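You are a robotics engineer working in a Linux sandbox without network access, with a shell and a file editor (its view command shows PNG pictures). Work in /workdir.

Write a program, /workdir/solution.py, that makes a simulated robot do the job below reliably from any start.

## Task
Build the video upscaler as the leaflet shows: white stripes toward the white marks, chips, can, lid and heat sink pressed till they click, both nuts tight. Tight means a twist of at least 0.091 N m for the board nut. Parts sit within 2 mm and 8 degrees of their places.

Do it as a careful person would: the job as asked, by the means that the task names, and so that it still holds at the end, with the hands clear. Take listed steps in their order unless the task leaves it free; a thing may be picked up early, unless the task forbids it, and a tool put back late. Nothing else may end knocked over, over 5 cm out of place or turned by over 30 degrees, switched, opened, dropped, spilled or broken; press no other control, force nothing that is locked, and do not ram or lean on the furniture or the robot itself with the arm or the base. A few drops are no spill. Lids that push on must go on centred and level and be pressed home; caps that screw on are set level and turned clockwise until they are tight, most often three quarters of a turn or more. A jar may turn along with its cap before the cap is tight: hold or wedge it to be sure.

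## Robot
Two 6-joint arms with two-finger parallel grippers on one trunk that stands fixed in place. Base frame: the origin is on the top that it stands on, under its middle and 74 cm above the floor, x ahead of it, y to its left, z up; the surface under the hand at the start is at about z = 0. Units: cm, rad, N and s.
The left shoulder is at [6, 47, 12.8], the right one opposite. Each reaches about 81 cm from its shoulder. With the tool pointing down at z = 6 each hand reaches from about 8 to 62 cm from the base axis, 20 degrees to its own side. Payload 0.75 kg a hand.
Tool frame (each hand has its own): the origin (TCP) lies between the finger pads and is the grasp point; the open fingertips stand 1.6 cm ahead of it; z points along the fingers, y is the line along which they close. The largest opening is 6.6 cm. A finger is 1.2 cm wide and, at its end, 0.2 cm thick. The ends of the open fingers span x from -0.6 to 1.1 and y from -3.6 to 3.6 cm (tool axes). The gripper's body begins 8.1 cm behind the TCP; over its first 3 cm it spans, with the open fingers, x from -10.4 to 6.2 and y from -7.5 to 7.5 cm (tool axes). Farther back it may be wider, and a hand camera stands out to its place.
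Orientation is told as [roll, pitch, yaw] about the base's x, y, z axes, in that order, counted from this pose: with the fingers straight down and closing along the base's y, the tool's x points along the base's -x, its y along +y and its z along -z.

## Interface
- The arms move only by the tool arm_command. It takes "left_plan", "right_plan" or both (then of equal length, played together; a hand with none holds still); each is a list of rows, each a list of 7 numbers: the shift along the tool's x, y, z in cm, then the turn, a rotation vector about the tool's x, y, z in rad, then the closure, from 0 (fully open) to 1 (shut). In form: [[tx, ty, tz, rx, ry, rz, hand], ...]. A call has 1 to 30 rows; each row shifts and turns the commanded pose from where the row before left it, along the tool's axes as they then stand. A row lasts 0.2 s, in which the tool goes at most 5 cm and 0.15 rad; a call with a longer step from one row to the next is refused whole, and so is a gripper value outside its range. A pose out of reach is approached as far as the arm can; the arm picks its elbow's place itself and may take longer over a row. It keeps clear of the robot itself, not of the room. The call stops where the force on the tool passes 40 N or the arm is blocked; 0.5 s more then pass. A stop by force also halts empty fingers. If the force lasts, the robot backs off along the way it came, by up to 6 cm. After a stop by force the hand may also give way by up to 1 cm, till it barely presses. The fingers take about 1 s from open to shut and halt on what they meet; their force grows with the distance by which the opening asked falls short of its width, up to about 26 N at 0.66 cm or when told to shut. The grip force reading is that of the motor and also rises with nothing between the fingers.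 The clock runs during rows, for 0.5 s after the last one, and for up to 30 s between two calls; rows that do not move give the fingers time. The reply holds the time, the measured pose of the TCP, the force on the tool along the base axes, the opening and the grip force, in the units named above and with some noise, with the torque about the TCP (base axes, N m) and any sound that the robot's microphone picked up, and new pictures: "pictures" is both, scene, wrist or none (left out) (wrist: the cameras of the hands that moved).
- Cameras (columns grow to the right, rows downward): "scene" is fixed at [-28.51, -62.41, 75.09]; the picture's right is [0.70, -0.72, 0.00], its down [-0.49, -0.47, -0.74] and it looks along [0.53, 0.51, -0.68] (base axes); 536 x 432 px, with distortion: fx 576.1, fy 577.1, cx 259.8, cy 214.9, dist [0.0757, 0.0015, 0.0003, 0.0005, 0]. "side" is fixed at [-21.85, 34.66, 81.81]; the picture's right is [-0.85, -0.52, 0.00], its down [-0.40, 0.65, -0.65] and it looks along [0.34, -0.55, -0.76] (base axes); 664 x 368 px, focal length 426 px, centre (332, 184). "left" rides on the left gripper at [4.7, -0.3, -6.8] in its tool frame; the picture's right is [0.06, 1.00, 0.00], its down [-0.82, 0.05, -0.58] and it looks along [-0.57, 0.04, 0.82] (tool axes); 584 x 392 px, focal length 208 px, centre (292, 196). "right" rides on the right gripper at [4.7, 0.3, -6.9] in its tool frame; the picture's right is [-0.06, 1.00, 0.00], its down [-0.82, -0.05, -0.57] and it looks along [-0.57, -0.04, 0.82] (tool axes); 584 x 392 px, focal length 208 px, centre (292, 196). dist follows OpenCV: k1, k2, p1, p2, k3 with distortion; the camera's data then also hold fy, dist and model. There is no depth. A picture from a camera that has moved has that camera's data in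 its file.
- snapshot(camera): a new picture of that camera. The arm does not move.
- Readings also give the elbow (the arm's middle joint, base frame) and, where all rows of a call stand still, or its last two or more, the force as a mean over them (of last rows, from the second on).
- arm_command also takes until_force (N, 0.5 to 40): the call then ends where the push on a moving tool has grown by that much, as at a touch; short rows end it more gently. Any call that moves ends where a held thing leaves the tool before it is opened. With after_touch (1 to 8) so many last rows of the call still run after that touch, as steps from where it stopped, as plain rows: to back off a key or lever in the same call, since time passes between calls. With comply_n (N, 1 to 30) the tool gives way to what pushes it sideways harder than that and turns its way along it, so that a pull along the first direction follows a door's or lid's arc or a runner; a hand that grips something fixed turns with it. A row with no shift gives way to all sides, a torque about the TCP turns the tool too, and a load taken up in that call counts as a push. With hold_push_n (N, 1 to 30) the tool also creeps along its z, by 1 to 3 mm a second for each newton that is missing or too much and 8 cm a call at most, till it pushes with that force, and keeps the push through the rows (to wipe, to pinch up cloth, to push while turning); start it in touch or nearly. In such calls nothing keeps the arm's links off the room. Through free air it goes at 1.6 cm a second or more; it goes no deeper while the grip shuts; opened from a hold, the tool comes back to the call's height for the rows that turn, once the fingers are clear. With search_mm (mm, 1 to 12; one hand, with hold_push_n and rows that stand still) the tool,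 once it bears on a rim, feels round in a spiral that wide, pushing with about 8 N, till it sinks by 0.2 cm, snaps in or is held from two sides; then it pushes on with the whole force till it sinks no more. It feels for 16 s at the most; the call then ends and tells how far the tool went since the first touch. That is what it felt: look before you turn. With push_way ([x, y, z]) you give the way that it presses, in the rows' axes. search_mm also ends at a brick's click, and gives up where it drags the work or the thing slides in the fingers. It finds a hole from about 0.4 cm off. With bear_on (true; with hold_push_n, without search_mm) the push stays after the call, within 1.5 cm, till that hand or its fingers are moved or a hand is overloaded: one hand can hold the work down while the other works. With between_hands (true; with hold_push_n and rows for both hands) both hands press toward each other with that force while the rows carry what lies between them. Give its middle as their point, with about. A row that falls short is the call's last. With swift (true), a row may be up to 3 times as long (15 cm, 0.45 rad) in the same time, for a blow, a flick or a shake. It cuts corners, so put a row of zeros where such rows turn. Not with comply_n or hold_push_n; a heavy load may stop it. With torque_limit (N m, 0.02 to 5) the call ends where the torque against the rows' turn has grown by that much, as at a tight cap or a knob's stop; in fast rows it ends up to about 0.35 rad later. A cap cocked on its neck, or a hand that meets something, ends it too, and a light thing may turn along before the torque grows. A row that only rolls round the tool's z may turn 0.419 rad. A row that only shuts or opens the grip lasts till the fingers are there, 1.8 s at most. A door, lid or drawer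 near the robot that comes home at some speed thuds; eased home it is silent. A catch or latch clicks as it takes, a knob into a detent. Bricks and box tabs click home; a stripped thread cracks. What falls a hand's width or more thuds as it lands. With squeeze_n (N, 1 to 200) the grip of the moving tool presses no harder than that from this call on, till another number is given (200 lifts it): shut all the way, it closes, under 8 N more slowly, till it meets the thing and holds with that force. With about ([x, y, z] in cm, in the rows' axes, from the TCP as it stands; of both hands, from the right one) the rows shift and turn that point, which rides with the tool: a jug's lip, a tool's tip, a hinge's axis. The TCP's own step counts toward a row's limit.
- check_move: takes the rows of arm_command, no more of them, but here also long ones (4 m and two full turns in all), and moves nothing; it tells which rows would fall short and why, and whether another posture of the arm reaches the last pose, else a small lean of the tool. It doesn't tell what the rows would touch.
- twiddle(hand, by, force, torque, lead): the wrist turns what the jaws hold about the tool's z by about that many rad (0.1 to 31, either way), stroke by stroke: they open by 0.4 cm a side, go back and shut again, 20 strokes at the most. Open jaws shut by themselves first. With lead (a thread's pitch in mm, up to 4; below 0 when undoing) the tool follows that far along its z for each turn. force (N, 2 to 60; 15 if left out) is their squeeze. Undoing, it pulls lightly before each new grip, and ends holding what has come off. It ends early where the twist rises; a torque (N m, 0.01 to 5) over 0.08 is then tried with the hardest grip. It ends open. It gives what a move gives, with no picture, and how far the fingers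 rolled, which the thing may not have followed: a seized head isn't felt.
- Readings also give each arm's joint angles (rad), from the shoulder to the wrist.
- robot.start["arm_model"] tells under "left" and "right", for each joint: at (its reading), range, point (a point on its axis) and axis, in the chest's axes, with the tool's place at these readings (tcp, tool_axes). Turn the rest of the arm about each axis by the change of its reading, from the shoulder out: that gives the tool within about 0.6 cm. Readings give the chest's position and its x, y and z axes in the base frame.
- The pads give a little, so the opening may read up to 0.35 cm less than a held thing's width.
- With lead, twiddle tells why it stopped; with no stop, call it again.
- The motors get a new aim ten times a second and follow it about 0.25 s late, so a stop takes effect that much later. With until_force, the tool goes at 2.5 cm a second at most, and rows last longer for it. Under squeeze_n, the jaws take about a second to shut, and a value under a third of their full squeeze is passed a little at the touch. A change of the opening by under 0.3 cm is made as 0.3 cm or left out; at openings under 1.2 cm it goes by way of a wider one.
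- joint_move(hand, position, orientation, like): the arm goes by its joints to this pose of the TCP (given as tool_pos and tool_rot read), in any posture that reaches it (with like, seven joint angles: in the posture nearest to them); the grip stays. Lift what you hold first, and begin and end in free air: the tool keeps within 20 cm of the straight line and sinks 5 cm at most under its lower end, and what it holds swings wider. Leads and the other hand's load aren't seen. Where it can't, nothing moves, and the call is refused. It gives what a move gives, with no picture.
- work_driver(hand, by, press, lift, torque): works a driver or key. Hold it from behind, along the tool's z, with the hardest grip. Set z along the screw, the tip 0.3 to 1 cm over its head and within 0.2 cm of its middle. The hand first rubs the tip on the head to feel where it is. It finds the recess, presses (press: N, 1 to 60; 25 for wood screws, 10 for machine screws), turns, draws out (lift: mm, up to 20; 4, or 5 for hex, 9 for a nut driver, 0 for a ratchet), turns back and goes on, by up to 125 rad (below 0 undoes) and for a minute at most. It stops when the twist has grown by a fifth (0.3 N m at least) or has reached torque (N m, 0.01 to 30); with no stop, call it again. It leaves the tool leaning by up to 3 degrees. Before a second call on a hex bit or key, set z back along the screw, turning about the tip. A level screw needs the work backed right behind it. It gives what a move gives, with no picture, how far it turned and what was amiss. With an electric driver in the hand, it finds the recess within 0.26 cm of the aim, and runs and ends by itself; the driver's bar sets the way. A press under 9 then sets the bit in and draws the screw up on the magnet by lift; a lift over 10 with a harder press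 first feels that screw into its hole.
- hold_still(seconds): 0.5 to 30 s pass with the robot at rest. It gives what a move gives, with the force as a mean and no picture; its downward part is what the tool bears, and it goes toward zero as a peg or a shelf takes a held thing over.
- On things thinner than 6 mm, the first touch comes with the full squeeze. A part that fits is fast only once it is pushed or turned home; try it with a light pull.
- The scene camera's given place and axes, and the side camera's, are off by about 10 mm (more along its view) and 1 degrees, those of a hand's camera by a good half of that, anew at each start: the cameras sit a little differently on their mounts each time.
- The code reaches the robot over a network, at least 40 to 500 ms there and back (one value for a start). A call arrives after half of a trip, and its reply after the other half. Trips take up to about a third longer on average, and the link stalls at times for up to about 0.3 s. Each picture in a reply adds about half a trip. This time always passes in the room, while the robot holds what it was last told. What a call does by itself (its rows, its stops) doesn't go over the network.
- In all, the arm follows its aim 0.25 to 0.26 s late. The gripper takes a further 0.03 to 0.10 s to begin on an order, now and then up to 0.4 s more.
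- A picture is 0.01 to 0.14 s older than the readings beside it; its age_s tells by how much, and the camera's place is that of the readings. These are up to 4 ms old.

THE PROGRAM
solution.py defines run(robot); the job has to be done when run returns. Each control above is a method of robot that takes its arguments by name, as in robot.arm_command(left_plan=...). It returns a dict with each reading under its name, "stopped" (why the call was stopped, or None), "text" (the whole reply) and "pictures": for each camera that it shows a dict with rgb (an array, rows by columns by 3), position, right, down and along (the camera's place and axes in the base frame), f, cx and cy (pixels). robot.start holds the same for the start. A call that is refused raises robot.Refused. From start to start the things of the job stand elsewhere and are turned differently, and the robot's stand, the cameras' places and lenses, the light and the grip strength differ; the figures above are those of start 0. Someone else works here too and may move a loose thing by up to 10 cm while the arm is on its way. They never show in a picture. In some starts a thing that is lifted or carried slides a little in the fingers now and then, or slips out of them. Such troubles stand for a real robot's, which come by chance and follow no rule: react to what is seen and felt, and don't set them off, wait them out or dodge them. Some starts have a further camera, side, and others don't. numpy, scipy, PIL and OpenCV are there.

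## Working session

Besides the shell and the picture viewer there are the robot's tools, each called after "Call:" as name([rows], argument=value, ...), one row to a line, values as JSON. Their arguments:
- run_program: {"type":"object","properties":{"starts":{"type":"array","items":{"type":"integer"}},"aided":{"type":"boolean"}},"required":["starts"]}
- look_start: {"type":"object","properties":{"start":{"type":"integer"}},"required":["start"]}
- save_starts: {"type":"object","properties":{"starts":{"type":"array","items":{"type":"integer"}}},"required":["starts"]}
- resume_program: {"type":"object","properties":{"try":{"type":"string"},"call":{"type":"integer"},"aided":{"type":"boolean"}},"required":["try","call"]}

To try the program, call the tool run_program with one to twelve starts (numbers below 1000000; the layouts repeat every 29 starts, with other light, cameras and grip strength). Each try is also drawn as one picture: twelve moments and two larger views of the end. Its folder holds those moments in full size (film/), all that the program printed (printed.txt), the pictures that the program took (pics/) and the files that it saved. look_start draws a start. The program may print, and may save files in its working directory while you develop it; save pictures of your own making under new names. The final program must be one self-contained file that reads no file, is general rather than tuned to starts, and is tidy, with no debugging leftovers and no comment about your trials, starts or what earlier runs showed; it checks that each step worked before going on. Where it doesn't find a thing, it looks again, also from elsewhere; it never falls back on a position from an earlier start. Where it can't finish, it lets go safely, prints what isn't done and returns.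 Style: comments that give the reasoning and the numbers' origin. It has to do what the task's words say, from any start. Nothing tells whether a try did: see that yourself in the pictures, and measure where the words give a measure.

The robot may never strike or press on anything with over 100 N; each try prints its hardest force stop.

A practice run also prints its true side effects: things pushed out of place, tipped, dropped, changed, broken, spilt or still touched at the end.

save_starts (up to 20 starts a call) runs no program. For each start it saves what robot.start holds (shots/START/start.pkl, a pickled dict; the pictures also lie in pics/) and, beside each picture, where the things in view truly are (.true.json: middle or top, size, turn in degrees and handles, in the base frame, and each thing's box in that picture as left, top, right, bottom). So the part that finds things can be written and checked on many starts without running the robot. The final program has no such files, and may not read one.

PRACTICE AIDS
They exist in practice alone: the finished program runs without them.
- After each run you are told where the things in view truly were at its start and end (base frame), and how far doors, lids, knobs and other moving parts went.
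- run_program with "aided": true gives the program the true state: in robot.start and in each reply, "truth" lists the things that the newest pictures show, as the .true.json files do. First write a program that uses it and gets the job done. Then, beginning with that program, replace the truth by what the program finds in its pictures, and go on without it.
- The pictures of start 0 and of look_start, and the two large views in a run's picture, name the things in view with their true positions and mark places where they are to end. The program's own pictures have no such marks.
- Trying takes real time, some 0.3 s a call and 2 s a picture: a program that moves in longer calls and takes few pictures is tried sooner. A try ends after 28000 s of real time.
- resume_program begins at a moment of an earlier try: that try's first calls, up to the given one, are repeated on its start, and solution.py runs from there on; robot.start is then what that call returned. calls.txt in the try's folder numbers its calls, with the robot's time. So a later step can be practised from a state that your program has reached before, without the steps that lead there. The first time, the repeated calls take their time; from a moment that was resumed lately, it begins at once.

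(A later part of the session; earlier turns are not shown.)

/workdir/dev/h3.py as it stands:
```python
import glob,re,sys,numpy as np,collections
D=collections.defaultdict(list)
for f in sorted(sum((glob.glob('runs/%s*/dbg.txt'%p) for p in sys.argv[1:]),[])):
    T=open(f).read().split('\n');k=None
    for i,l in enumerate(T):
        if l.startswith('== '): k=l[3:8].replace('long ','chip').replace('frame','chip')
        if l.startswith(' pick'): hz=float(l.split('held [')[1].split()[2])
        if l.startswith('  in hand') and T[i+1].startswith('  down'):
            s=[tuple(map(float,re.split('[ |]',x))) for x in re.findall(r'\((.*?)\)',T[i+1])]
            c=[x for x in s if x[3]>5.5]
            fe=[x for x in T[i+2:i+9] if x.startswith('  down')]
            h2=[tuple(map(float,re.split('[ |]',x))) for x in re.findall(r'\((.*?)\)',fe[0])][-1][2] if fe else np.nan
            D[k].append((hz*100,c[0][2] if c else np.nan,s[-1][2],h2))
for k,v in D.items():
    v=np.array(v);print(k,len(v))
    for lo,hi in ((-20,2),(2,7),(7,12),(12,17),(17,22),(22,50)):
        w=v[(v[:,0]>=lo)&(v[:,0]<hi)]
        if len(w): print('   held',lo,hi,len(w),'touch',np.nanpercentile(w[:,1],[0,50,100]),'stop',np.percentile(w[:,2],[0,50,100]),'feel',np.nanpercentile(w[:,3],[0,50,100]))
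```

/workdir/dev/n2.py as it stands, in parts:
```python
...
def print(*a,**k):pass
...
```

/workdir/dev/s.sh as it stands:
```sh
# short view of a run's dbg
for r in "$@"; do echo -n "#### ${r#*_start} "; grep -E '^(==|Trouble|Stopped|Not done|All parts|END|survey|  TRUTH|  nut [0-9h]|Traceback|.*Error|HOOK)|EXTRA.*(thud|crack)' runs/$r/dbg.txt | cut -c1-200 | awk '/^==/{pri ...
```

Call:
run_program(starts=[129,130,134,137,138,139,140,141,142,143,144,145], aided=true)

```text
start 129: the program ran to its end; ended at 1300 s after 1002 calls; force stops 0; side effects: none; picture: runs/033_start129/film.png
truly, at the start (base frame, cm): upscaler board middle [15.5, -0.2, 1.7], turned -85.0 degrees; output board middle [9.9, -30.8, 1.1], turned -102.0 degrees; long scaler chip middle [20.9, -21.7, 1.2], turned -102.0 degrees; frame store chip middle [16.6, -19.8, 1.2], turned -102.0 degrees; frame store chip middle [12.1, -18.8, 1.2], turned -102.0 degrees; clock can middle [7.9, -17.7, 1.3], turned -102.0 degrees; shield lid middle [7.4, -23.8, 0.8], turned -102.0 degrees; heat sink middle [12.9, -24.9, 1.5], turned -102.0 degrees; board nut middle [19.7, -28.6, 1.0], turned -102.0 degrees; board nut middle [18.7, -33.7, 1.0], turned -102.0 degrees; chip tray middle [13.5, -25.2, 0.7], turned -102.0 degrees; leaflet middle [40.8, -4.6, 13.3], turned -85.0 degrees
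truly, at the end (base frame, cm): upscaler board middle [15.3, -0.4, 1.7], turned -85.0 degrees; output board middle [15.8, -7.2, 2.9], turned -85.0 degrees; long scaler chip middle [18.8, 4.9, 1.9], turned -85.0 degrees; frame store chip middle [10.7, 5.4, 1.9], turned -85.0 degrees; frame store chip middle [14.7, 5.8, 1.9], turned -85.0 degrees; clock can middle [11.1, -0.4, 2.0], turned -85.0 degrees; shield lid middle [15.1, -0.2, 1.8], turned -85.0 degrees; heat sink middle [19.6, -1.4, 2.9], turned -85.0 degrees; board nut middle [11.5, -7.6, 3.0], turned -111.0 degrees; board nut middle [20.3, -6.8, 3.0], turned -115.0 degrees; chip tray middle [13.5, -25.2, 0.7], turned -102.0 degrees; leaflet middle [40.8, -4.6, 13.3], turned -85.0 degrees

start 130: the program ran to its end; ended at 1302 s after 1078 calls; force stops 0; side effects: none; picture: runs/033_start130/film.png
truly, at the start (base frame, cm): upscaler board middle [18.9, 3.2, 1.7], turned -101.0 degrees; output board middle [10.1, -31.7, 1.1], turned -98.0 degrees; long scaler chip middle [20.6, -21.9, 1.2], turned -98.0 degrees; frame store chip middle [16.1, -20.2, 1.2], turned -98.0 degrees; frame store chip middle [11.6, -19.6, 1.2], turned -98.0 degrees; clock can middle [7.3, -18.8, 1.3], turned -98.0 degrees; shield lid middle [7.2, -24.8, 0.8], turned -98.0 degrees; heat sink middle [12.8, -25.6, 1.5], turned -98.0 degrees; board nut middle [19.8, -28.8, 1.0], turned -98.0 degrees; board nut middle [19.0, -34.0, 1.0], turned -98.0 degrees; leaflet middle [39.5, -2.5, 13.3], turned -89.0 degrees; chip tray middle [13.3, -25.9, 0.7], turned -98.0 degrees
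truly, at the end (base frame, cm): upscaler board middle [19.1, 3.4, 1.7], turned -100.0 degrees; output board middle [17.9, -3.2, 2.9], turned -100.0 degrees; long scaler chip middle [24.0, 7.6, 1.9], turned -101.0 degrees; frame store chip middle [16.3, 10.2, 1.9], turned -100.0 degrees; frame store chip middle [20.2, 9.5, 1.9], turned -100.0 degrees; clock can middle [15.1, 4.5, 2.0], turned -101.0 degrees; shield lid middle [19.0, 3.6, 1.8], turned -100.0 degrees; heat sink middle [23.0, 1.2, 2.9], turned -100.0 degrees; board nut middle [13.6, -2.5, 3.0], turned -105.0 degrees; board nut middle [22.3, -4.1, 3.0], turned -101.0 degrees; chip tray middle [13.4, -25.9, 0.7], turned -98.0 degrees; leaflet middle [39.5, -2.5, 13.3], turned -89.0 degrees

start 134: the program ran to its end; ended at 1903 s after 1423 calls; force stops 0; side effects: none; picture: runs/033_start134/film.png
truly, at the start (base frame, cm): upscaler board middle [16.1, 4.7, 1.7], turned -102.0 degrees; output board middle [11.0, -30.3, 1.1], turned -89.0 degrees; long scaler chip middle [19.7, -18.9, 1.2], turned -89.0 degrees; frame store chip middle [15.1, -18.0, 1.2], turned -89.0 degrees; frame store chip middle [10.5, -18.1, 1.2], turned -89.0 degrees; clock can middle [6.1, -18.0, 1.3], turned -89.0 degrees; shield lid middle [7.1, -24.0, 0.8], turned -89.0 degrees; heat sink middle [12.7, -23.9, 1.5], turned -89.0 degrees; board nut middle [20.1, -25.9, 1.0], turned -89.0 degrees; board nut middle [20.3, -31.1, 1.0], turned -89.0 degrees; leaflet middle [42.6, -4.0, 13.3], turned -90.0 degrees; chip tray middle [13.3, -24.0, 0.7], turned -89.0 degrees
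truly, at the end (base frame, cm): upscaler board middle [16.8, 5.3, 1.7], turned -102.0 degrees; output board middle [15.5, -1.3, 2.9], turned -102.0 degrees; long scaler chip middle [21.8, 9.3, 1.9], turned -102.0 degrees; frame store chip middle [14.2, 12.2, 1.9], turned -102.0 degrees; frame store chip middle [18.1, 11.3, 1.9], turned -102.0 degrees; clock can middle [12.8, 6.5, 2.0], turned -102.0 degrees; shield lid middle [16.7, 5.5, 1.8], turned -102.0 degrees; heat sink middle [20.7, 3.0, 2.9], turned -103.0 degrees; board nut middle [19.7, -2.3, 3.0], turned -123.0 degrees; board nut middle [11.1, -0.5, 3.0], turned -120.0 degrees; chip tray middle [13.5, -23.7, 0.7], turned -89.0 degrees; leaflet middle [42.6, -4.0, 13.3], turned -90.0 degrees

start 137: the program ran to its end; ended at 1328 s after 1091 calls; force stops 0; side effects: none; picture: runs/033_start137/film.png
truly, at the start (base frame, cm): upscaler board middle [16.8, -0.1, 1.7], turned -95.0 degrees; output board middle [10.4, -30.8, 1.1], turned -97.0 degrees; long scaler chip middle [20.7, -20.8, 1.2], turned -97.0 degrees; frame store chip middle [16.2, -19.2, 1.2], turned -97.0 degrees; frame store chip middle [11.7, -18.6, 1.2], turned -97.0 degrees; clock can middle [7.3, -17.9, 1.3], turned -97.0 degrees; shield lid middle [7.4, -23.9, 0.8], turned -97.0 degrees; heat sink middle [12.9, -24.6, 1.5], turned -97.0 degrees; board nut middle [20.0, -27.7, 1.0], turned -97.0 degrees; board nut middle [19.4, -32.9, 1.0], turned -97.0 degrees; chip tray middle [13.5, -24.9, 0.7], turned -97.0 degrees
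truly, at the end (base frame, cm): upscaler board middle [16.7, 0.0, 1.7], turned -95.0 degrees; output board middle [16.1, -6.7, 2.9], turned -95.0 degrees; long scaler chip middle [21.1, 4.7, 1.9], turned -95.0 degrees; frame store chip middle [17.2, 6.2, 1.9], turned -95.0 degrees; frame store chip middle [13.2, 6.5, 1.9], turned -95.0 degrees; clock can middle [12.5, 0.8, 2.0], turned -95.0 degrees; shield lid middle [16.5, 0.3, 1.8], turned -94.0 degrees; heat sink middle [20.8, -1.7, 2.9], turned -95.0 degrees; board nut middle [20.5, -7.1, 3.0], turned -100.0 degrees; board nut middle [11.8, -6.4, 3.0], turned -94.0 degrees; chip tray middle [13.6, -24.8, 0.7], turned -97.0 degrees; leaflet middle [40.6, 0.9, 13.3], turned -86.0 degrees

start 138: the program ran to its end; ended at 1396 s after 1054 calls; force stops 0; side effects: none; picture: runs/033_start138/film.png
truly, at the start (base frame, cm): upscaler board middle [15.4, 1.2, 1.7], turned -99.0 degrees; output board middle [10.3, -30.8, 1.1], turned -86.0 degrees; long scaler chip middle [18.5, -19.0, 1.2], turned -86.0 degrees; frame store chip middle [13.8, -18.3, 1.2], turned -86.0 degrees; frame store chip middle [9.2, -18.6, 1.2], turned -86.0 degrees; clock can middle [4.8, -18.7, 1.3], turned -86.0 degrees; shield lid middle [6.1, -24.7, 0.8], turned -86.0 degrees; heat sink middle [11.7, -24.3, 1.5], turned -86.0 degrees; board nut middle [19.2, -25.9, 1.0], turned -86.0 degrees; board nut middle [19.6, -31.1, 1.0], turned -86.0 degrees; leaflet middle [42.0, -1.9, 13.3], turned -88.0 degrees; chip tray middle [12.3, -24.4, 0.7], turned -86.0 degrees
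truly, at the end (base frame, cm): upscaler board middle [17.3, 0.9, 1.7], turned -95.0 degrees; output board middle [16.6, -5.9, 2.9], turned -96.0 degrees; long scaler chip middle [21.7, 5.5, 1.9], turned -95.0 degrees; frame store chip middle [17.8, 7.0, 1.9], turned -95.0 degrees; frame store chip middle [13.8, 7.4, 1.9], turned -96.0 degrees; clock can middle [13.1, 1.6, 2.0], turned -95.0 degrees; shield lid middle [17.1, 1.1, 1.8], turned -95.0 degrees; heat sink middle [21.3, -0.9, 2.9], turned -96.0 degrees; board nut middle [21.1, -6.3, 3.0], turned -119.0 degrees; board nut middle [12.3, -5.5, 3.0], turned -115.0 degrees; chip tray middle [12.3, -24.4, 0.7], turned -86.0 degrees; leaflet middle [42.0, -1.9, 13.3], turned -88.0 degrees

start 139: the program ran to its end; ended at 1272 s after 1043 calls; force stops 0; side effects: none; picture: runs/033_start139/film.png
truly, at the start (base frame, cm): upscaler board middle [18.9, 0.3, 1.7], turned -87.0 degrees; output board middle [10.3, -30.6, 1.1], turned -94.0 degrees; long scaler chip middle [20.1, -20.0, 1.2], turned -94.0 degrees; frame store chip middle [15.6, -18.7, 1.2], turned -94.0 degrees; frame store chip middle [11.0, -18.4, 1.2], turned -94.0 degrees; clock can middle [6.6, -17.9, 1.3], turned -94.0 degrees; shield lid middle [7.0, -23.9, 0.8], turned -94.0 degrees; heat sink middle [12.6, -24.3, 1.5], turned -94.0 degrees; board nut middle [19.8, -27.0, 1.0], turned -94.0 degrees; board nut middle [19.4, -32.2, 1.0], turned -94.0 degrees; chip tray middle [13.2, -24.6, 0.7], turned -94.0 degrees
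truly, at the end (base frame, cm): upscaler board middle [18.8, 0.7, 1.7], turned -86.0 degrees; output board middle [19.3, -6.0, 2.9], turned -87.0 degrees; long scaler chip middle [22.5, 6.0, 1.9], turned -86.0 degrees; frame store chip middle [14.4, 6.7, 1.9], turned -86.0 degrees; frame store chip middle [18.4, 6.9, 1.9], turned -87.0 degrees; clock can middle [14.6, 0.9, 2.0], turned -86.0 degrees; shield lid middle [18.6, 0.9, 1.8], turned -86.0 degrees; heat sink middle [23.1, -0.4, 2.9], turned -87.0 degrees; board nut middle [23.6, -5.8, 3.0], turned -104.0 degrees; board nut middle [14.8, -6.3, 3.0], turned -109.0 degrees; chip tray middle [13.2, -24.4, 0.7], turned -94.0 degrees; leaflet middle [39.2, -1.7, 13.3], turned -95.0 degrees

start 140: the program ran to its end; ended at 1194 s after 986 calls; force stops 0; side effects: none; picture: runs/033_start140/film.png
truly, at the start (base frame, cm): upscaler board middle [18.5, 1.4, 1.7], turned -126.0 degrees; output board middle [9.0, -30.9, 1.1], turned -88.0 degrees; long scaler chip middle [17.6, -19.4, 1.2], turned -88.0 degrees; frame store chip middle [13.0, -18.5, 1.2], turned -88.0 degrees; frame store chip middle [8.4, -18.7, 1.2], turned -88.0 degrees; clock can middle [4.0, -18.6, 1.3], turned -88.0 degrees; shield lid middle [5.0, -24.6, 0.8], turned -88.0 degrees; heat sink middle [10.6, -24.4, 1.5], turned -88.0 degrees; board nut middle [18.1, -26.4, 1.0], turned -88.0 degrees; board nut middle [18.2, -31.6, 1.0], turned -88.0 degrees; chip tray middle [11.2, -24.6, 0.7], turned -88.0 degrees; leaflet middle [42.5, -5.5, 13.3], turned -93.0 degrees
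truly, at the end (base frame, cm): upscaler board middle [19.4, 1.3, 1.7], turned -125.0 degrees; output board middle [15.5, -4.2, 2.9], turned -125.0 degrees; long scaler chip middle [25.5, 3.1, 1.9], turned -125.0 degrees; frame store chip middle [22.9, 6.4, 1.9], turned -125.0 degrees; frame store chip middle [19.6, 8.7, 1.9], turned -125.0 degrees; clock can middle [16.2, 4.1, 2.0], turned -125.0 degrees; shield lid middle [19.3, 1.6, 1.8], turned -125.0 degrees; heat sink middle [22.0, -2.2, 2.9], turned -125.0 degrees; board nut middle [11.9, -1.7, 3.0], turned -140.0 degrees; board nut middle [19.1, -6.8, 3.0], turned -130.0 degrees; chip tray middle [11.2, -24.7, 0.7], turned -89.0 degrees; leaflet middle [42.5, -5.5, 13.3], turned -93.0 degrees

start 141: the program ran to its end; ended at 1765 s after 1177 calls; force stops 0; side effects: none; picture: runs/033_start141/film.png
truly, at the start (base frame, cm): upscaler board middle [15.0, -0.2, 1.7], turned -97.0 degrees; output board middle [11.0, -31.5, 1.1], turned -98.0 degrees; long scaler chip middle [21.4, -21.6, 1.2], turned -98.0 degrees; frame store chip middle [17.0, -20.0, 1.2], turned -98.0 degrees; frame store chip middle [12.4, -19.4, 1.2], turned -98.0 degrees; clock can middle [8.1, -18.6, 1.3], turned -98.0 degrees; shield lid middle [8.1, -24.6, 0.8], turned -98.0 degrees; heat sink middle [13.6, -25.4, 1.5], turned -98.0 degrees; board nut middle [20.7, -28.6, 1.0], turned -98.0 degrees; board nut middle [19.9, -33.8, 1.0], turned -98.0 degrees; chip tray middle [14.2, -25.7, 0.7], turned -98.0 degrees
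truly, at the end (base frame, cm): upscaler board middle [16.8, 0.0, 1.7], turned -92.0 degrees; output board middle [16.6, -6.7, 2.9], turned -92.0 degrees; long scaler chip middle [21.0, 4.9, 1.9], turned -92.0 degrees; frame store chip middle [17.1, 6.2, 1.9], turned -92.0 degrees; frame store chip middle [13.1, 6.4, 1.9], turned -92.0 degrees; clock can middle [12.7, 0.6, 2.0], turned -92.0 degrees; shield lid middle [16.6, 0.2, 1.8], turned -92.0 degrees; heat sink middle [21.0, -1.5, 2.9], turned -92.0 degrees; board nut middle [12.2, -6.6, 3.0], turned -98.0 degrees; board nut middle [21.0, -6.9, 3.0], turned -99.0 degrees; chip tray middle [14.1, -25.6, 0.7], turned -98.0 degrees; leaflet middle [40.0, 0.2, 13.3], turned -89.0 degrees

start 142: the program ran to its end; ended at 1453 s after 974 calls; force stops 0; side effects: none; picture: runs/033_start142/film.png
truly, at the start (base frame, cm): upscaler board middle [15.5, -0.9, 1.7], turned -83.0 degrees; output board middle [9.7, -31.2, 1.1], turned -86.0 degrees; long scaler chip middle [17.9, -19.4, 1.2], turned -86.0 degrees; frame store chip middle [13.3, -18.7, 1.2], turned -86.0 degrees; frame store chip middle [8.7, -19.0, 1.2], turned -86.0 degrees; clock can middle [4.3, -19.1, 1.3], turned -86.0 degrees; shield lid middle [5.5, -25.1, 0.8], turned -86.0 degrees; heat sink middle [11.1, -24.7, 1.5], turned -86.0 degrees; board nut middle [18.6, -26.3, 1.0], turned -86.0 degrees; board nut middle [19.0, -31.5, 1.0], turned -86.0 degrees; leaflet middle [41.0, -2.3, 13.3], turned -77.0 degrees; chip tray middle [11.7, -24.8, 0.7], turned -86.0 degrees
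truly, at the end (base frame, cm): upscaler board middle [15.4, -0.8, 1.7], turned -83.0 degrees; output board middle [16.3, -7.5, 2.9], turned -84.0 degrees; long scaler chip middle [18.8, 4.7, 1.9], turned -83.0 degrees; frame store chip middle [14.7, 5.4, 1.9], turned -83.0 degrees; frame store chip middle [10.7, 4.9, 1.9], turned -83.0 degrees; clock can middle [11.2, -0.9, 2.0], turned -83.0 degrees; shield lid middle [15.2, -0.6, 1.8], turned -83.0 degrees; heat sink middle [19.8, -1.7, 2.9], turned -83.0 degrees; board nut middle [20.6, -7.0, 3.0], turned -85.0 degrees; board nut middle [11.9, -8.1, 3.0], turned -86.0 degrees; chip tray middle [11.6, -24.8, 0.7], turned -86.0 degrees; leaflet middle [41.0, -2.3, 13.3], turned -77.0 degrees

start 143: the program ran to its end; ended at 1562 s after 803 calls; force stops 0; side effects: none; picture: runs/033_start143/film.png
truly, at the start (base frame, cm): upscaler board middle [13.7, 7.4, 1.7], turned -85.0 degrees; output board middle [6.1, -27.8, 1.1], turned -84.0 degrees; long scaler chip middle [13.9, -15.8, 1.2], turned -84.0 degrees; frame store chip middle [9.2, -15.2, 1.2], turned -84.0 degrees; frame store chip middle [4.7, -15.7, 1.2], turned -84.0 degrees; clock can middle [0.3, -16.0, 1.3], turned -84.0 degrees; shield lid middle [1.7, -21.8, 0.8], turned -84.0 degrees; heat sink middle [7.2, -21.3, 1.5], turned -84.0 degrees; board nut middle [14.8, -22.7, 1.0], turned -84.0 degrees; board nut middle [15.4, -27.9, 1.0], turned -84.0 degrees; leaflet middle [36.5, 4.4, 13.3], turned -96.0 degrees; chip tray middle [7.9, -21.4, 0.7], turned -84.0 degrees
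truly, at the end (base frame, cm): upscaler board middle [17.1, 1.4, 1.7], turned -81.0 degrees; output board middle [6.2, -27.8, 1.1], turned -84.0 degrees; long scaler chip middle [20.3, 7.0, 1.9], turned -81.0 degrees; frame store chip middle [16.2, 7.6, 1.9], turned -81.0 degrees; frame store chip middle [12.2, 7.0, 1.9], turned -81.0 degrees; clock can middle [0.3, -15.9, 1.3], turned -84.0 degrees; shield lid middle [1.7, -21.8, 0.8], turned -84.0 degrees; heat sink middle [7.3, -21.3, 1.5], turned -84.0 degrees; board nut middle [14.9, -22.7, 1.0], turned -84.0 degrees; board nut middle [15.4, -27.9, 1.0], turned -84.0 degrees; chip tray middle [8.0, -21.4, 0.7], turned -84.0 degrees; leaflet middle [38.1, 4.3, 13.3], turned -95.0 degrees

start 144: the program ran to its end; ended at 1526 s after 1023 calls; force stops 0; side effects: none; picture: runs/033_start144/film.png
truly, at the start (base frame, cm): upscaler board middle [18.3, 5.1, 1.7], turned -110.0 degrees; output board middle [8.5, -30.4, 1.1], turned -107.0 degrees; long scaler chip middle [20.3, -22.3, 1.2], turned -107.0 degrees; frame store chip middle [16.2, -20.0, 1.2], turned -107.0 degrees; frame store chip middle [11.8, -18.7, 1.2], turned -107.0 degrees; clock can middle [7.6, -17.2, 1.3], turned -107.0 degrees; shield lid middle [6.7, -23.2, 0.8], turned -107.0 degrees; heat sink middle [12.0, -24.8, 1.5], turned -107.0 degrees; board nut middle [18.5, -29.1, 1.0], turned -107.0 degrees; board nut middle [17.0, -34.0, 1.0], turned -107.0 degrees; chip tray middle [12.6, -25.2, 0.7], turned -107.0 degrees
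truly, at the end (base frame, cm): upscaler board middle [18.6, 5.0, 1.7], turned -109.0 degrees; output board middle [16.4, -1.3, 2.9], turned -109.0 degrees; long scaler chip middle [24.0, 8.4, 1.9], turned -109.0 degrees; frame store chip middle [20.6, 10.9, 1.9], turned -109.0 degrees; frame store chip middle [16.8, 12.2, 1.9], turned -109.0 degrees; clock can middle [14.7, 6.8, 2.0], turned -109.0 degrees; shield lid middle [18.4, 5.3, 1.8], turned -109.0 degrees; heat sink middle [22.1, 2.3, 2.9], turned -109.0 degrees; board nut middle [20.5, -2.8, 3.0], turned -110.0 degrees; board nut middle [12.2, 0.0, 3.0], turned -125.0 degrees; chip tray middle [12.6, -25.2, 0.7], turned -107.0 degrees; leaflet middle [42.2, -2.7, 13.3], turned -97.0 degrees

start 145: the program ran to its end; ended at 1383 s after 1087 calls; force stops 0; side effects: none; picture: runs/033_start145/film.png
truly, at the start (base frame, cm): upscaler board middle [17.9, 5.4, 1.7], turned -117.0 degrees; output board middle [7.9, -30.8, 1.1], turned -103.0 degrees; long scaler chip middle [19.2, -22.0, 1.2], turned -103.0 degrees; frame store chip middle [15.0, -20.0, 1.2], turned -103.0 degrees; frame store chip middle [10.5, -18.9, 1.2], turned -103.0 degrees; clock can middle [6.3, -17.7, 1.3], turned -103.0 degrees; shield lid middle [5.7, -23.7, 0.8], turned -103.0 degrees; heat sink middle [11.1, -25.0, 1.5], turned -103.0 degrees; board nut middle [17.8, -28.9, 1.0], turned -103.0 degrees; board nut middle [16.6, -33.9, 1.0], turned -103.0 degrees; chip tray middle [11.6, -25.4, 0.7], turned -103.0 degrees
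truly, at the end (base frame, cm): upscaler board middle [18.1, 5.1, 1.7], turned -115.0 degrees; output board middle [15.2, -0.9, 2.9], turned -116.0 degrees; long scaler chip middle [23.9, 7.9, 1.9], turned -116.0 degrees; frame store chip middle [20.8, 10.7, 1.9], turned -116.0 degrees; frame store chip middle [17.2, 12.5, 1.9], turned -115.0 degrees; clock can middle [14.5, 7.3, 2.0], turned -116.0 degrees; shield lid middle [18.0, 5.4, 1.8], turned -115.0 degrees; heat sink middle [21.3, 2.1, 2.9], turned -115.0 degrees; board nut middle [11.2, 0.9, 3.0], turned -114.0 degrees; board nut middle [19.2, -2.9, 3.0], turned -117.0 degrees; chip tray middle [11.7, -25.3, 0.7], turned -104.0 degrees; leaflet middle [40.8, -3.0, 13.3], turned -91.0 degrees
```

```bash
cd /workdir; sh dev/s.sh $(ls runs | grep -E '^033') 2>&1 | cut -c1-220; python3 dev/h3.py 033 2>/dev/null | head -14
```

```text
#### 129 (7 0.19 0.72) lo fr fr Trouble: the frame store chip has slid in the fingers
  TRUTH 263.2 [('upscal', [15.5, -0.1, 1.7], -85.0, 0), ('frame ', [10.7, 5.5, 3.1], -85.0, 1), ('frame ', [14.9, 6.1, 1.9], -85.0, 0)]
cl sh he ou bo [n16 z4.314 h-0.01 t0.154] bo [n16 z4.327 h0.01 t0.157] OK END 1299.8
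#### 130 (7 0.16 0.73) lo fr fr cl sh he Trouble: stopped in row 7 (right hand): the held thing left the tool; the commanded pose is now the measured one
  TRUTH 519.8 [('upscal', [18.3, -0.1, 1.7], -100.0, 0), ('heat s', [14.2, -22.2, 1.5], -99.0, 0)]
ou bo Trouble: the board nut has slid in the fingers
  TRUTH 740.2 [('upscal', [18.3, -0.1, 1.7], -100.0, 0), ('board ', [19.8, -28.8, 1.0], -98.0, 0), ('board ', [21.5, -8.0, 4.1], -100.0, 2)]
[n16 z4.291 h-0.01 t0.125] bo [n16 z4.417 h-0.01 t0.125] OK END 1302.0
#### 134 (7 0.18 0.68) lo fr Trouble: the frame store chip has slid in the fingers
  TRUTH 220.0 [('upscal', [17.4, 0.3, 1.7], -100.0, 0), ('frame ', [18.5, 6.1, 3.0], -100.0, 1), ('frame ', [10.5, -18.1, 1.2], -89.0, 0)]
Trouble: the frame store chip has slid in the fingers
  TRUTH 298.2 [('upscal', [17.4, 0.3, 1.7], -100.0, 0), ('frame ', [15.2, -17.9, 1.2], -89.0, 0), ('frame ', [18.4, 6.2, 3.1], -100.0, 1)]
fr cl sh he Trouble: the heat sink has slid in the fingers
  TRUTH 777.2 [('upscal', [17.4, 0.3, 1.7], -100.0, 0), ('heat s', [21.2, -1.9, 6.0], -100.0, 3)]
ou Trouble: the output board has slid in the fingers
  TRUTH 987.5 [('upscal', [17.4, 0.3, 1.7], -100.0, 0), ('output', [16.2, -6.6, 4.6], -100.0, 2)]
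bo [n16 z4.407 h0.02 t0.111] bo Trouble: the board nut has slid in the fingers
  TRUTH 1455.3 [('upscal', [17.4, 0.6, 1.7], -100.0, 0), ('board ', [20.6, -6.8, 3.0], -121.0, 0), ('board ', [12.0, -5.4, 4.5], -100.0, 3)]
Trouble: the board nut has slid in the fingers
  TRUTH 1540.9 [('upscal', [17.4, 0.6, 1.7], -100.0, 0), ('board ', [20.6, -6.8, 3.0], -121.0, 0), ('board ', [11.8, -5.3, 4.3], -100.0, 2)]
[n16 z4.337 h-0.04 t0.128] OK END 1903.2
#### 137 (7 0.18 0.68) lo fr fr cl sh Trouble: the shield lid has slid in the fingers
  TRUTH 427.4 [('upscal', [16.8, -0.1, 1.7], -95.0, 0), ('shield', [16.5, -0.3, 3.4], -95.0, 2)]
he ou Trouble: the output board has slid in the fingers
  TRUTH 695.6 [('upscal', [16.8, -0.1, 1.7], -95.0, 0), ('output', [16.2, -7.1, 4.2], -96.0, 2)]
bo [n16 z4.305 h-0.0 t0.135] bo [n16 z4.301 h-0.01 t0.137] OK END 1328.2
#### 138 (7 0.18 0.65) lo fr fr cl sh he ou Trouble: the output board has slid in the fingers
  TRUTH 728.5 [('upscal', [17.1, 0.7, 1.7], -96.0, 0), ('output', [16.3, -6.3, 4.4], -96.0, 4)]
bo [n16 z4.355 h-0.05 t0.153] bo [n16 z4.468 h-0.0 t0.128] OK END 1396.1
#### 139 (7 0.19 0.73) lo fr fr cl sh he Trouble: the heat sink has slid in the fingers
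  TRUTH 513.7 [('upscal', [18.9, 0.2, 1.7], -87.0, 0), ('heat s', [23.0, -1.1, 5.7], -88.0, 3)]
ou bo [n16 z4.33 h-0.01 t0.131] bo [n16 z4.434 h0.01 t0.131] OK END 1272.3
#### 140 (7 0.15 0.68) lo fr fr cl sh he ou bo [n16 z4.427 h-0.02 t0.137] bo [n16 z4.332 h-0.0 t0.127] OK END 1194.4
#### 141 (7 0.17 0.7) lo fr fr cl Trouble: the clock can has slid in the fingers
  TRUTH 452.5 [('upscal', [16.9, 0.0, 1.7], -94.0, 0), ('clock ', [12.7, 0.4, 3.6], -94.0, 1)]
sh he ou bo Trouble: the board nut has slid in the fingers
  TRUTH 951.5 [('upscal', [16.9, 0.0, 1.7], -94.0, 0), ('board ', [20.8, -7.0, 4.4], -94.0, 2), ('board ', [19.9, -33.7, 1.0], -98.0, 0)]
Trouble: the board nut has slid in the fingers
  TRUTH 1046.3 [('upscal', [16.9, 0.0, 1.7], -94.0, 0), ('board ', [20.9, -7.2, 4.3], -94.0, 2), ('board ', [19.9, -33.7, 1.0], -98.0, 0)]
[n16 z4.317 h0.06 t0.136] bo [n16 z4.31 h0.01 t0.142] OK END 1765.0
#### 142 (7 0.17 0.65) lo fr fr cl sh he ou bo [n16 z4.397 h0.01 t0.133] bo [n16 z4.37 h-0.03 t0.139] OK END 1453.0
#### 143 (7 0.25 0.61) lo fr fr cl Trouble: the clock can is not to be seen
  TRUTH 534.3 [('upscal', [17.1, 1.4, 1.7], -81.0, 0), ('clock ', [0.3, -15.9, 1.3], -84.0, 0)]
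Trouble: the clock can is not to be seen
  TRUTH 682.5 [('upscal', [17.1, 1.4, 1.7], -81.0, 0), ('clock ', [0.3, -15.9, 1.3], -84.0, 0)]
Trouble: the clock can is not to be seen
  TRUTH 822.3 [('upscal', [17.1, 1.4, 1.7], -81.0, 0), ('clock ', [0.3, -15.9, 1.3], -84.0, 0)]
Trouble: the hand does not get where it should
  TRUTH 984.7 [('upscal', [17.1, 1.4, 1.7], -81.0, 0), ('clock ', [14.1, -1.1, 3.0], -85.0, 1)]
Trouble: the clock can is not to be seen
  TRUTH 1141.8 [('upscal', [17.1, 1.4, 1.7], -81.0, 0), ('clock ', [0.3, -15.9, 1.3], -84.0, 0)]
Trouble: the clock can is not to be seen
  TRUTH 1276.8 [('upscal', [17.1, 1.4, 1.7], -81.0, 0), ('clock ', [0.3, -15.9, 1.3], -84.0, 0)]
Trouble: the clock can is not to be seen
  TRUTH 1420.0 [('upscal', [17.1, 1.4, 1.7], -81.0, 0), ('clock ', [0.3, -15.9, 1.3], -84.0, 0)]
Trouble: the clock can is not to be seen
  TRUTH 1557.7 [('upscal', [17.1, 1.4, 1.7], -81.0, 0), ('clock ', [0.3, -15.9, 1.3], -84.0, 0)]
Stopped: 8 tries have failed
Not done: clock can, shield lid, heat sink, output board, board nut, board nut
END 1561.4
#### 144 (7 0.15 0.73) lo fr fr cl sh he ou bo [n16 z4.376 h0.01 t0.128] bo [n16 z4.33 h-0.03 t0.143] OK END 1525.5
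#### 145 (7 0.18 0.66) lo fr Trouble: the frame store chip has slid in the fingers
  TRUTH 207.8 [('upscal', [17.7, -0.4, 1.7], -114.0, 0), ('frame ', [20.2, 5.2, 3.2], -114.0, 1), ('frame ', [10.5, -18.9, 1.2], -103.0, 0)]
fr cl sh Trouble: the shield lid has slid in the fingers
  TRUTH 552.4 [('upscal', [17.7, -0.4, 1.7], -114.0, 0), ('shield', [17.5, -0.3, 3.7], -114.0, 1)]
he ou bo [n16 z4.313 h-0.04 t0.126] bo [n16 z4.343 h-0.0 t0.142] OK END 1383.0
chip 36
   held -20 2 8 touch [ 6. 14. 19.] stop [ 6. 13. 18.] feel [ 7. 13. 15.]
   held 2 7 6 touch [ 7. 15. 22.] stop [ 7.  14.5 22. ] feel [12. 13. 20.]
   held 7 12 12 touch [14. 21. 34.] stop [15. 21. 33.] feel [ 7. 15. 21.]
   held 12 17 10 touch [17. 21. 29.] stop [17. 21. 29.] feel [ 7.  10.5 15. ]
clock 11
   held -20 2 2 touch [ 8. 12. 16.] stop [ 7. 11. 15.] feel [ 8. 13. 18.]
   held 2 7 5 touch [ 7.  8. 13.] stop [ 5.  7. 13.] feel [ 8. 15. 17.]
   held 7 12 1 touch [7. 7. 7.] stop [4. 4. 4.] feel [11. 11. 11.]
   held 12 17 2 touch [8. 8. 8.] stop [5.  6.5 8. ] feel [11.  11.5 12. ]
   held 22 50 1 touch [16. 16. 16.] stop [15. 15. 15.] feel [8. 8. 8.]
shiel 10
   held -20 2 1 touch [14. 14. 14.] stop [14. 14. 14.] feel [17. 17. 17.]
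   held 2 7 5 touch [11. 16. 18.] stop [ 9. 15. 19.] feel [ 0. 12. 23.]
```

```bash
cd /workdir; python3 - <<'E'
T=open('/workdir/runs/033_start143/dbg.txt').read().split('\n')
i=[k for k,l in enumerate(T) if '== clock' in l][0]
for l in T[i:i+90]:
    if 'TRUTH' not in l and 'reset' not in l: print(l[:140] if not l.startswith('  down') else l[:9]+l[-70:])
E
grep -A12 '== clock' runs/02[45]_start114/dbg.txt | cut -c1-150
```

```text
== clock can 409.9
 cand clock can 0.65 [ 13.2 -14.4] -81 | 0.65 [ 24.3 -15. ] -4 | 0.62 [ 13.4 -16.9] -81 | 0.61 [  4.9 -25.5] -4 | 0.61 [ 24.4 -14.4] -12
 recog 0.68 2 0.56 [ 13.216 -14.365   1.7  ] -80.9
 recog 0.67 -1 0.48 [ 24.977 -14.666   1.7  ] 4.6
 cand clock can 0.72 [ 18.1 -31.5] -167 | 0.72 [  2.3 -20.7] -81 | 0.72 [25.2 -2.4] -98 | 0.70 [ 24.3 -15. ] -4 | 0.69 [ 13.2 -14.4] -81
 recog 0.47 -59 0.80 [ 17.268 -31.642   1.7  ] -173.7
 recog 0.47 -65 0.83 [ 16.437 -31.607   1.7  ] -174.1
 recog 0.49 -15 0.77 [ 17.084 -31.153   0.8  ] -174.2
 recog 0.59 1 0.86 [  3.495 -21.065   1.7  ] -83.8
 recog 0.64 10 0.93 [24.485 -0.623  1.7  ] -83.6
 recog 0.69 -2 0.48 [ 25.096 -14.775   1.7  ] -3.6
 recog 0.68 1 0.57 [ 13.198 -14.329   1.7  ] -85.4
 recog 0.61 -24 0.79 [25.143 -7.671  1.7  ] -96.2
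Trouble: the clock can is not to be seen
 cand clock can 0.69 [ 13.2 -14.4] -81 | 0.66 [  8.4 -16. ] -175 | 0.64 [  8.5 -16.1] -175 | 0.64 [  1.7 -20.4] -175 | 0.62 [ 13.4 -17. ] -8
 recog 0.68 1 0.65 [ 13.068 -14.284   1.7  ] -86.1
 recog 0.61 -6 0.23 [  8.186 -14.477   1.7  ] -173.2
 cand clock can 0.73 [25.4 -2.1] -98 | 0.71 [ 24.6 -15. ] -4 | 0.70 [  4.9 -27.7] -175 | 0.69 [  2.3 -20.6] -81 | 0.69 [ 18.  -31.4] -167
 recog 0.67 1 0.83 [24.688 -0.535  1.7  ] 96.6
 recog 0.72 -1 0.50 [ 25.549 -14.715   1.7  ] 3.2
 recog 0.64 -20 0.69 [  3.746 -27.785   1.7  ] -173.7
 recog 0.58 0 0.50 [  3.533 -20.708   1.7  ] 96.7
 recog 0.47 -64 0.82 [ 16.993 -31.667   1.7  ] -173.7
 recog 0.48 -58 0.81 [ 16.59  -31.568   1.7  ] -174.1
 recog 0.45 -56 0.80 [ 17.153 -31.562   0.8  ] 4.6
 recog 0.51 12 0.66 [ 17.871 -30.985   0.8  ] -166.3
 recog 0.61 -36 0.81 [25.56  -5.532  1.7  ] -95.0
 recog 0.66 1 0.87 [24.974 -3.685  1.7  ] -83.5
Trouble: the clock can is not to be seen
 cand clock can 0.67 [ 13.2 -14.4] -81 | 0.63 [ 25.4 -15.1] -4 | 0.63 [  1.8 -20.4] -175 | 0.62 [  8.5 -15.9] -175 | 0.61 [ 13.5 -16.9] -81
 recog 0.68 2 0.56 [ 13.239 -14.355   1.7  ] -82.8
 recog 0.68 -0 0.45 [ 26.06  -14.933   1.7  ] -1.3
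 cand clock can 0.72 [  2.3 -20.6] -81 | 0.72 [26.1 -2. ] -98 | 0.72 [ 18.  -31.5] -167 | 0.71 [ 25.4 -15.1] -4 | 0.70 [  5.  -27.6] -175
 recog 0.60 -1 0.78 [  3.517 -20.822   1.7  ] 96.8
 recog 0.67 2 0.94 [24.94  -2.338  1.7  ] -83.7
 recog 0.44 -60 0.84 [ 17.182 -31.611   1.7  ] -173.5
 recog 0.48 -72 0.82 [ 16.481 -31.55    1.7  ] -174.7
 recog 0.47 -16 0.76 [ 17.159 -31.146   0.8  ] -174.2
 recog 0.67 0 0.49 [ 26.327 -15.022   1.7  ] -3.4
 recog 0.64 -9 0.59 [  3.905 -27.832   1.7  ] -171.0
 recog 0.69 -1 0.85 [25.164 -3.065  1.7  ] 97.5
Trouble: the clock can is not to be seen
 cand clock can 0.69 [ 13.2 -14.4] -81 | 0.66 [  8.4 -16. ] -175 | 0.64 [  1.8 -20.4] -175 | 0.63 [  8.4 -16.2] -175 | 0.62 [ 25.7 -15.1] -4
 recog 0.68 1 0.56 [ 13.181 -14.431   1.7  ] -85.4
 recog 0.59 -7 0.16 [  8.209 -14.499   1.7  ] -173.2
 cand clock can 0.72 [26.4 -2. ] -98 | 0.72 [  2.3 -20.6] -81 | 0.70 [ 25.6 -15.1] -4 | 0.69 [ 18.  -31.5] -167 | 0.68 [26.2 -3.4] -98
 recog 0.65 7 0.92 [25.052 -3.318  1.7  ] 97.4
 recog 0.61 -0 0.83 [  3.534 -20.971   1.7  ] 94.2
 recog 0.69 -0 0.22 [ 26.61  -14.874   1.7  ] 1.1
 recog 0.47 -60 0.81 [ 17.076 -31.643   1.7  ] -173.7
 recog 0.47 -55 0.82 [ 16.161 -31.617   1.7  ] -175.1
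 recog 0.47 -11 0.77 [ 17.108 -31.155   0.8  ] -174.3
 recog 0.63 -0 0.73 [  4.061 -27.771   1.7  ] -174.8
  SHORT [ -0.834 -12.589   6.9  ] [-0.656  1.17   0.021  0.003  0.001  0.068]
 recog 0.78 -69 0.79 [ -0.376 -15.71    1.7  ] -85.0
  SHORT [ -0.376 -15.71    5.3  ] [-0.421  1.091  0.326  0.003  0.002  0.061]
 recog 0.76 -89 0.87 [ -0.4   -15.785   1.7  ] -84.4
 recog 0.77 -94 0.87 [ -0.407 -15.72    1.599] -84.3
  SHORT [ -0.407 -15.72    4.199] [-0.42   1.246  0.285  0.008  0.001  0.062]
  down 11 22 54|1) (5 33 40|2) (1 20 21|2) (-8 8 10|1) (-6 0 0|2) [-9. -2. -2.]
 pick z 1.60 closing [-0.016 -0.026 -0.001] held [-0.03   0.046  0.007 -0.004 -0.009 -0.001] 0.76 1.17
  SHORT [ -0.481 -15.752   3.742] [-0.183  0.803 -0.019 -0.006 -0.003  0.06 ]
  SHORT [11.981  1.478  5.363] [-1.245  2.3    0.693  0.016 -0.003  0.065]
Trouble: the hand does not get where it should
  down 151 3 59|2) (-1 -5 39|2) (-1 -5 26|2) (0 1 11|1) (3 0 2|4) [-5.  1.  0.]
 cand clock can 0.67 [ 13.1 -14.4] -81 | 0.64 [  8.4 -16.2] -175 | 0.63 [ 25.9 -15.1] -4 | 0.63 [ 13.4 -16.9] -81 | 0.61 [ 13.2 -14.6] -81
 recog 0.68 1 0.63 [ 13.128 -14.353   1.7  ] -84.8
 recog 0.58 -6 0.36 [  8.172 -14.434   1.7  ] -174.1
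 cand clock can 0.75 [26.5 -1.8] -98 | 0.70 [ 18.  -31.4] -167 | 0.69 [26.4 -7.1] -90 | 0.69 [  4.9 -27.6] -175 | 0.68 [26.5 -5.6] -90
 recog 0.65 5 0.90 [25.071 -3.044  1.7  ] 99.8
 recog 0.47 -64 0.81 [ 16.993 -31.624   1.7  ] -173.7
 recog 0.48 -56 0.82 [ 16.572 -31.559   1.7  ] -173.9
 recog 0.45 -15 0.75 [ 17.162 -31.104   0.8  ] -174.2
 recog 0.60 -15 0.80 [26.498 -6.773  1.7  ] 84.2
 recog 0.63 1 0.72 [  4.042 -27.77    1.7  ] -174.4
 recog 0.66 1 0.85 [25.408 -4.471  1.7  ] 94.9
 recog 0.66 -2 0.82 [25.266 -3.371  1.7  ] 98.9
Trouble: the clock can is not to be seen
 cand clock can 0.67 [ 13.2 -14.4] -81 | 0.64 [ 26.  -15.2] -4 | 0.64 [  8.4 -16. ] -175 | 0.62 [  1.7 -20.4] -175 | 0.62 [  9.4 -27.6] -175
== clock can 293.8
 cand clock can 0.70 [ -0.7 -14.2] 103 | 0.70 [ -0.5 -15.6] -84 | 0.64 [ -0.2 -31.5] 94 | 0.58 [  9.4 -27.2] 146 | 0.56 [ 23.9 -15.6] -93
 recog 0.79 -79 0.82 [ -0.508 -15.681   1.7  ] -84.1
 recog 0.82 -75 0.85 [ -0.48  -15.741   1.7  ] -84.1
 recog 0.82 -79 0.85 [ -0.484 -15.692   1.607] -84.1
  down 10  (-20 -20 136|3) (-10 -27 111|2) (6 -32 81|1) (14 -8 65|1) (4 -1 57|1) (1 3 52|1) (-1 13 38|2) (0 20 36|2) (-1 18 28|2) (-1 7 15|2) (-1 -1 2
 pick z 1.61 closing [ 0.     0.025 -0.001] held [ 0.01   0.029  0.116 -0.002 -0.011 -0.001] 0.79 1.18
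  board 31 [ 0.029 -0.005  0.043  0.007 -0.002  0.001]
  in hand [-0.     0.001 -0.001] 0.72 1.18
  down 13  (-13 -44 139|1) (-12 -40 121|1) (10 -31 97|1) (5 -15 82|0) (6 10 81|1) (7 21 73|2) (7 23 67|1) (2 6 41|0) (2 7 36|2) (0 4 27|1) (0 3 19|3) 
  board 36 [-0.012  0.015  0.004  0.007 -0.004 -0.001]
  down 12  (11 -26 143|1) (-5 -1 128|-0) (-7 -1 116|-1) (-6 7 102|1) (-14 24 94|2) (2 11 70|1) (1 -3 46|2) (2 -2 44|0) (2 0 43|1) (4 12 43|2) (4 11 41
   EXTRA 370.5 snap None
```

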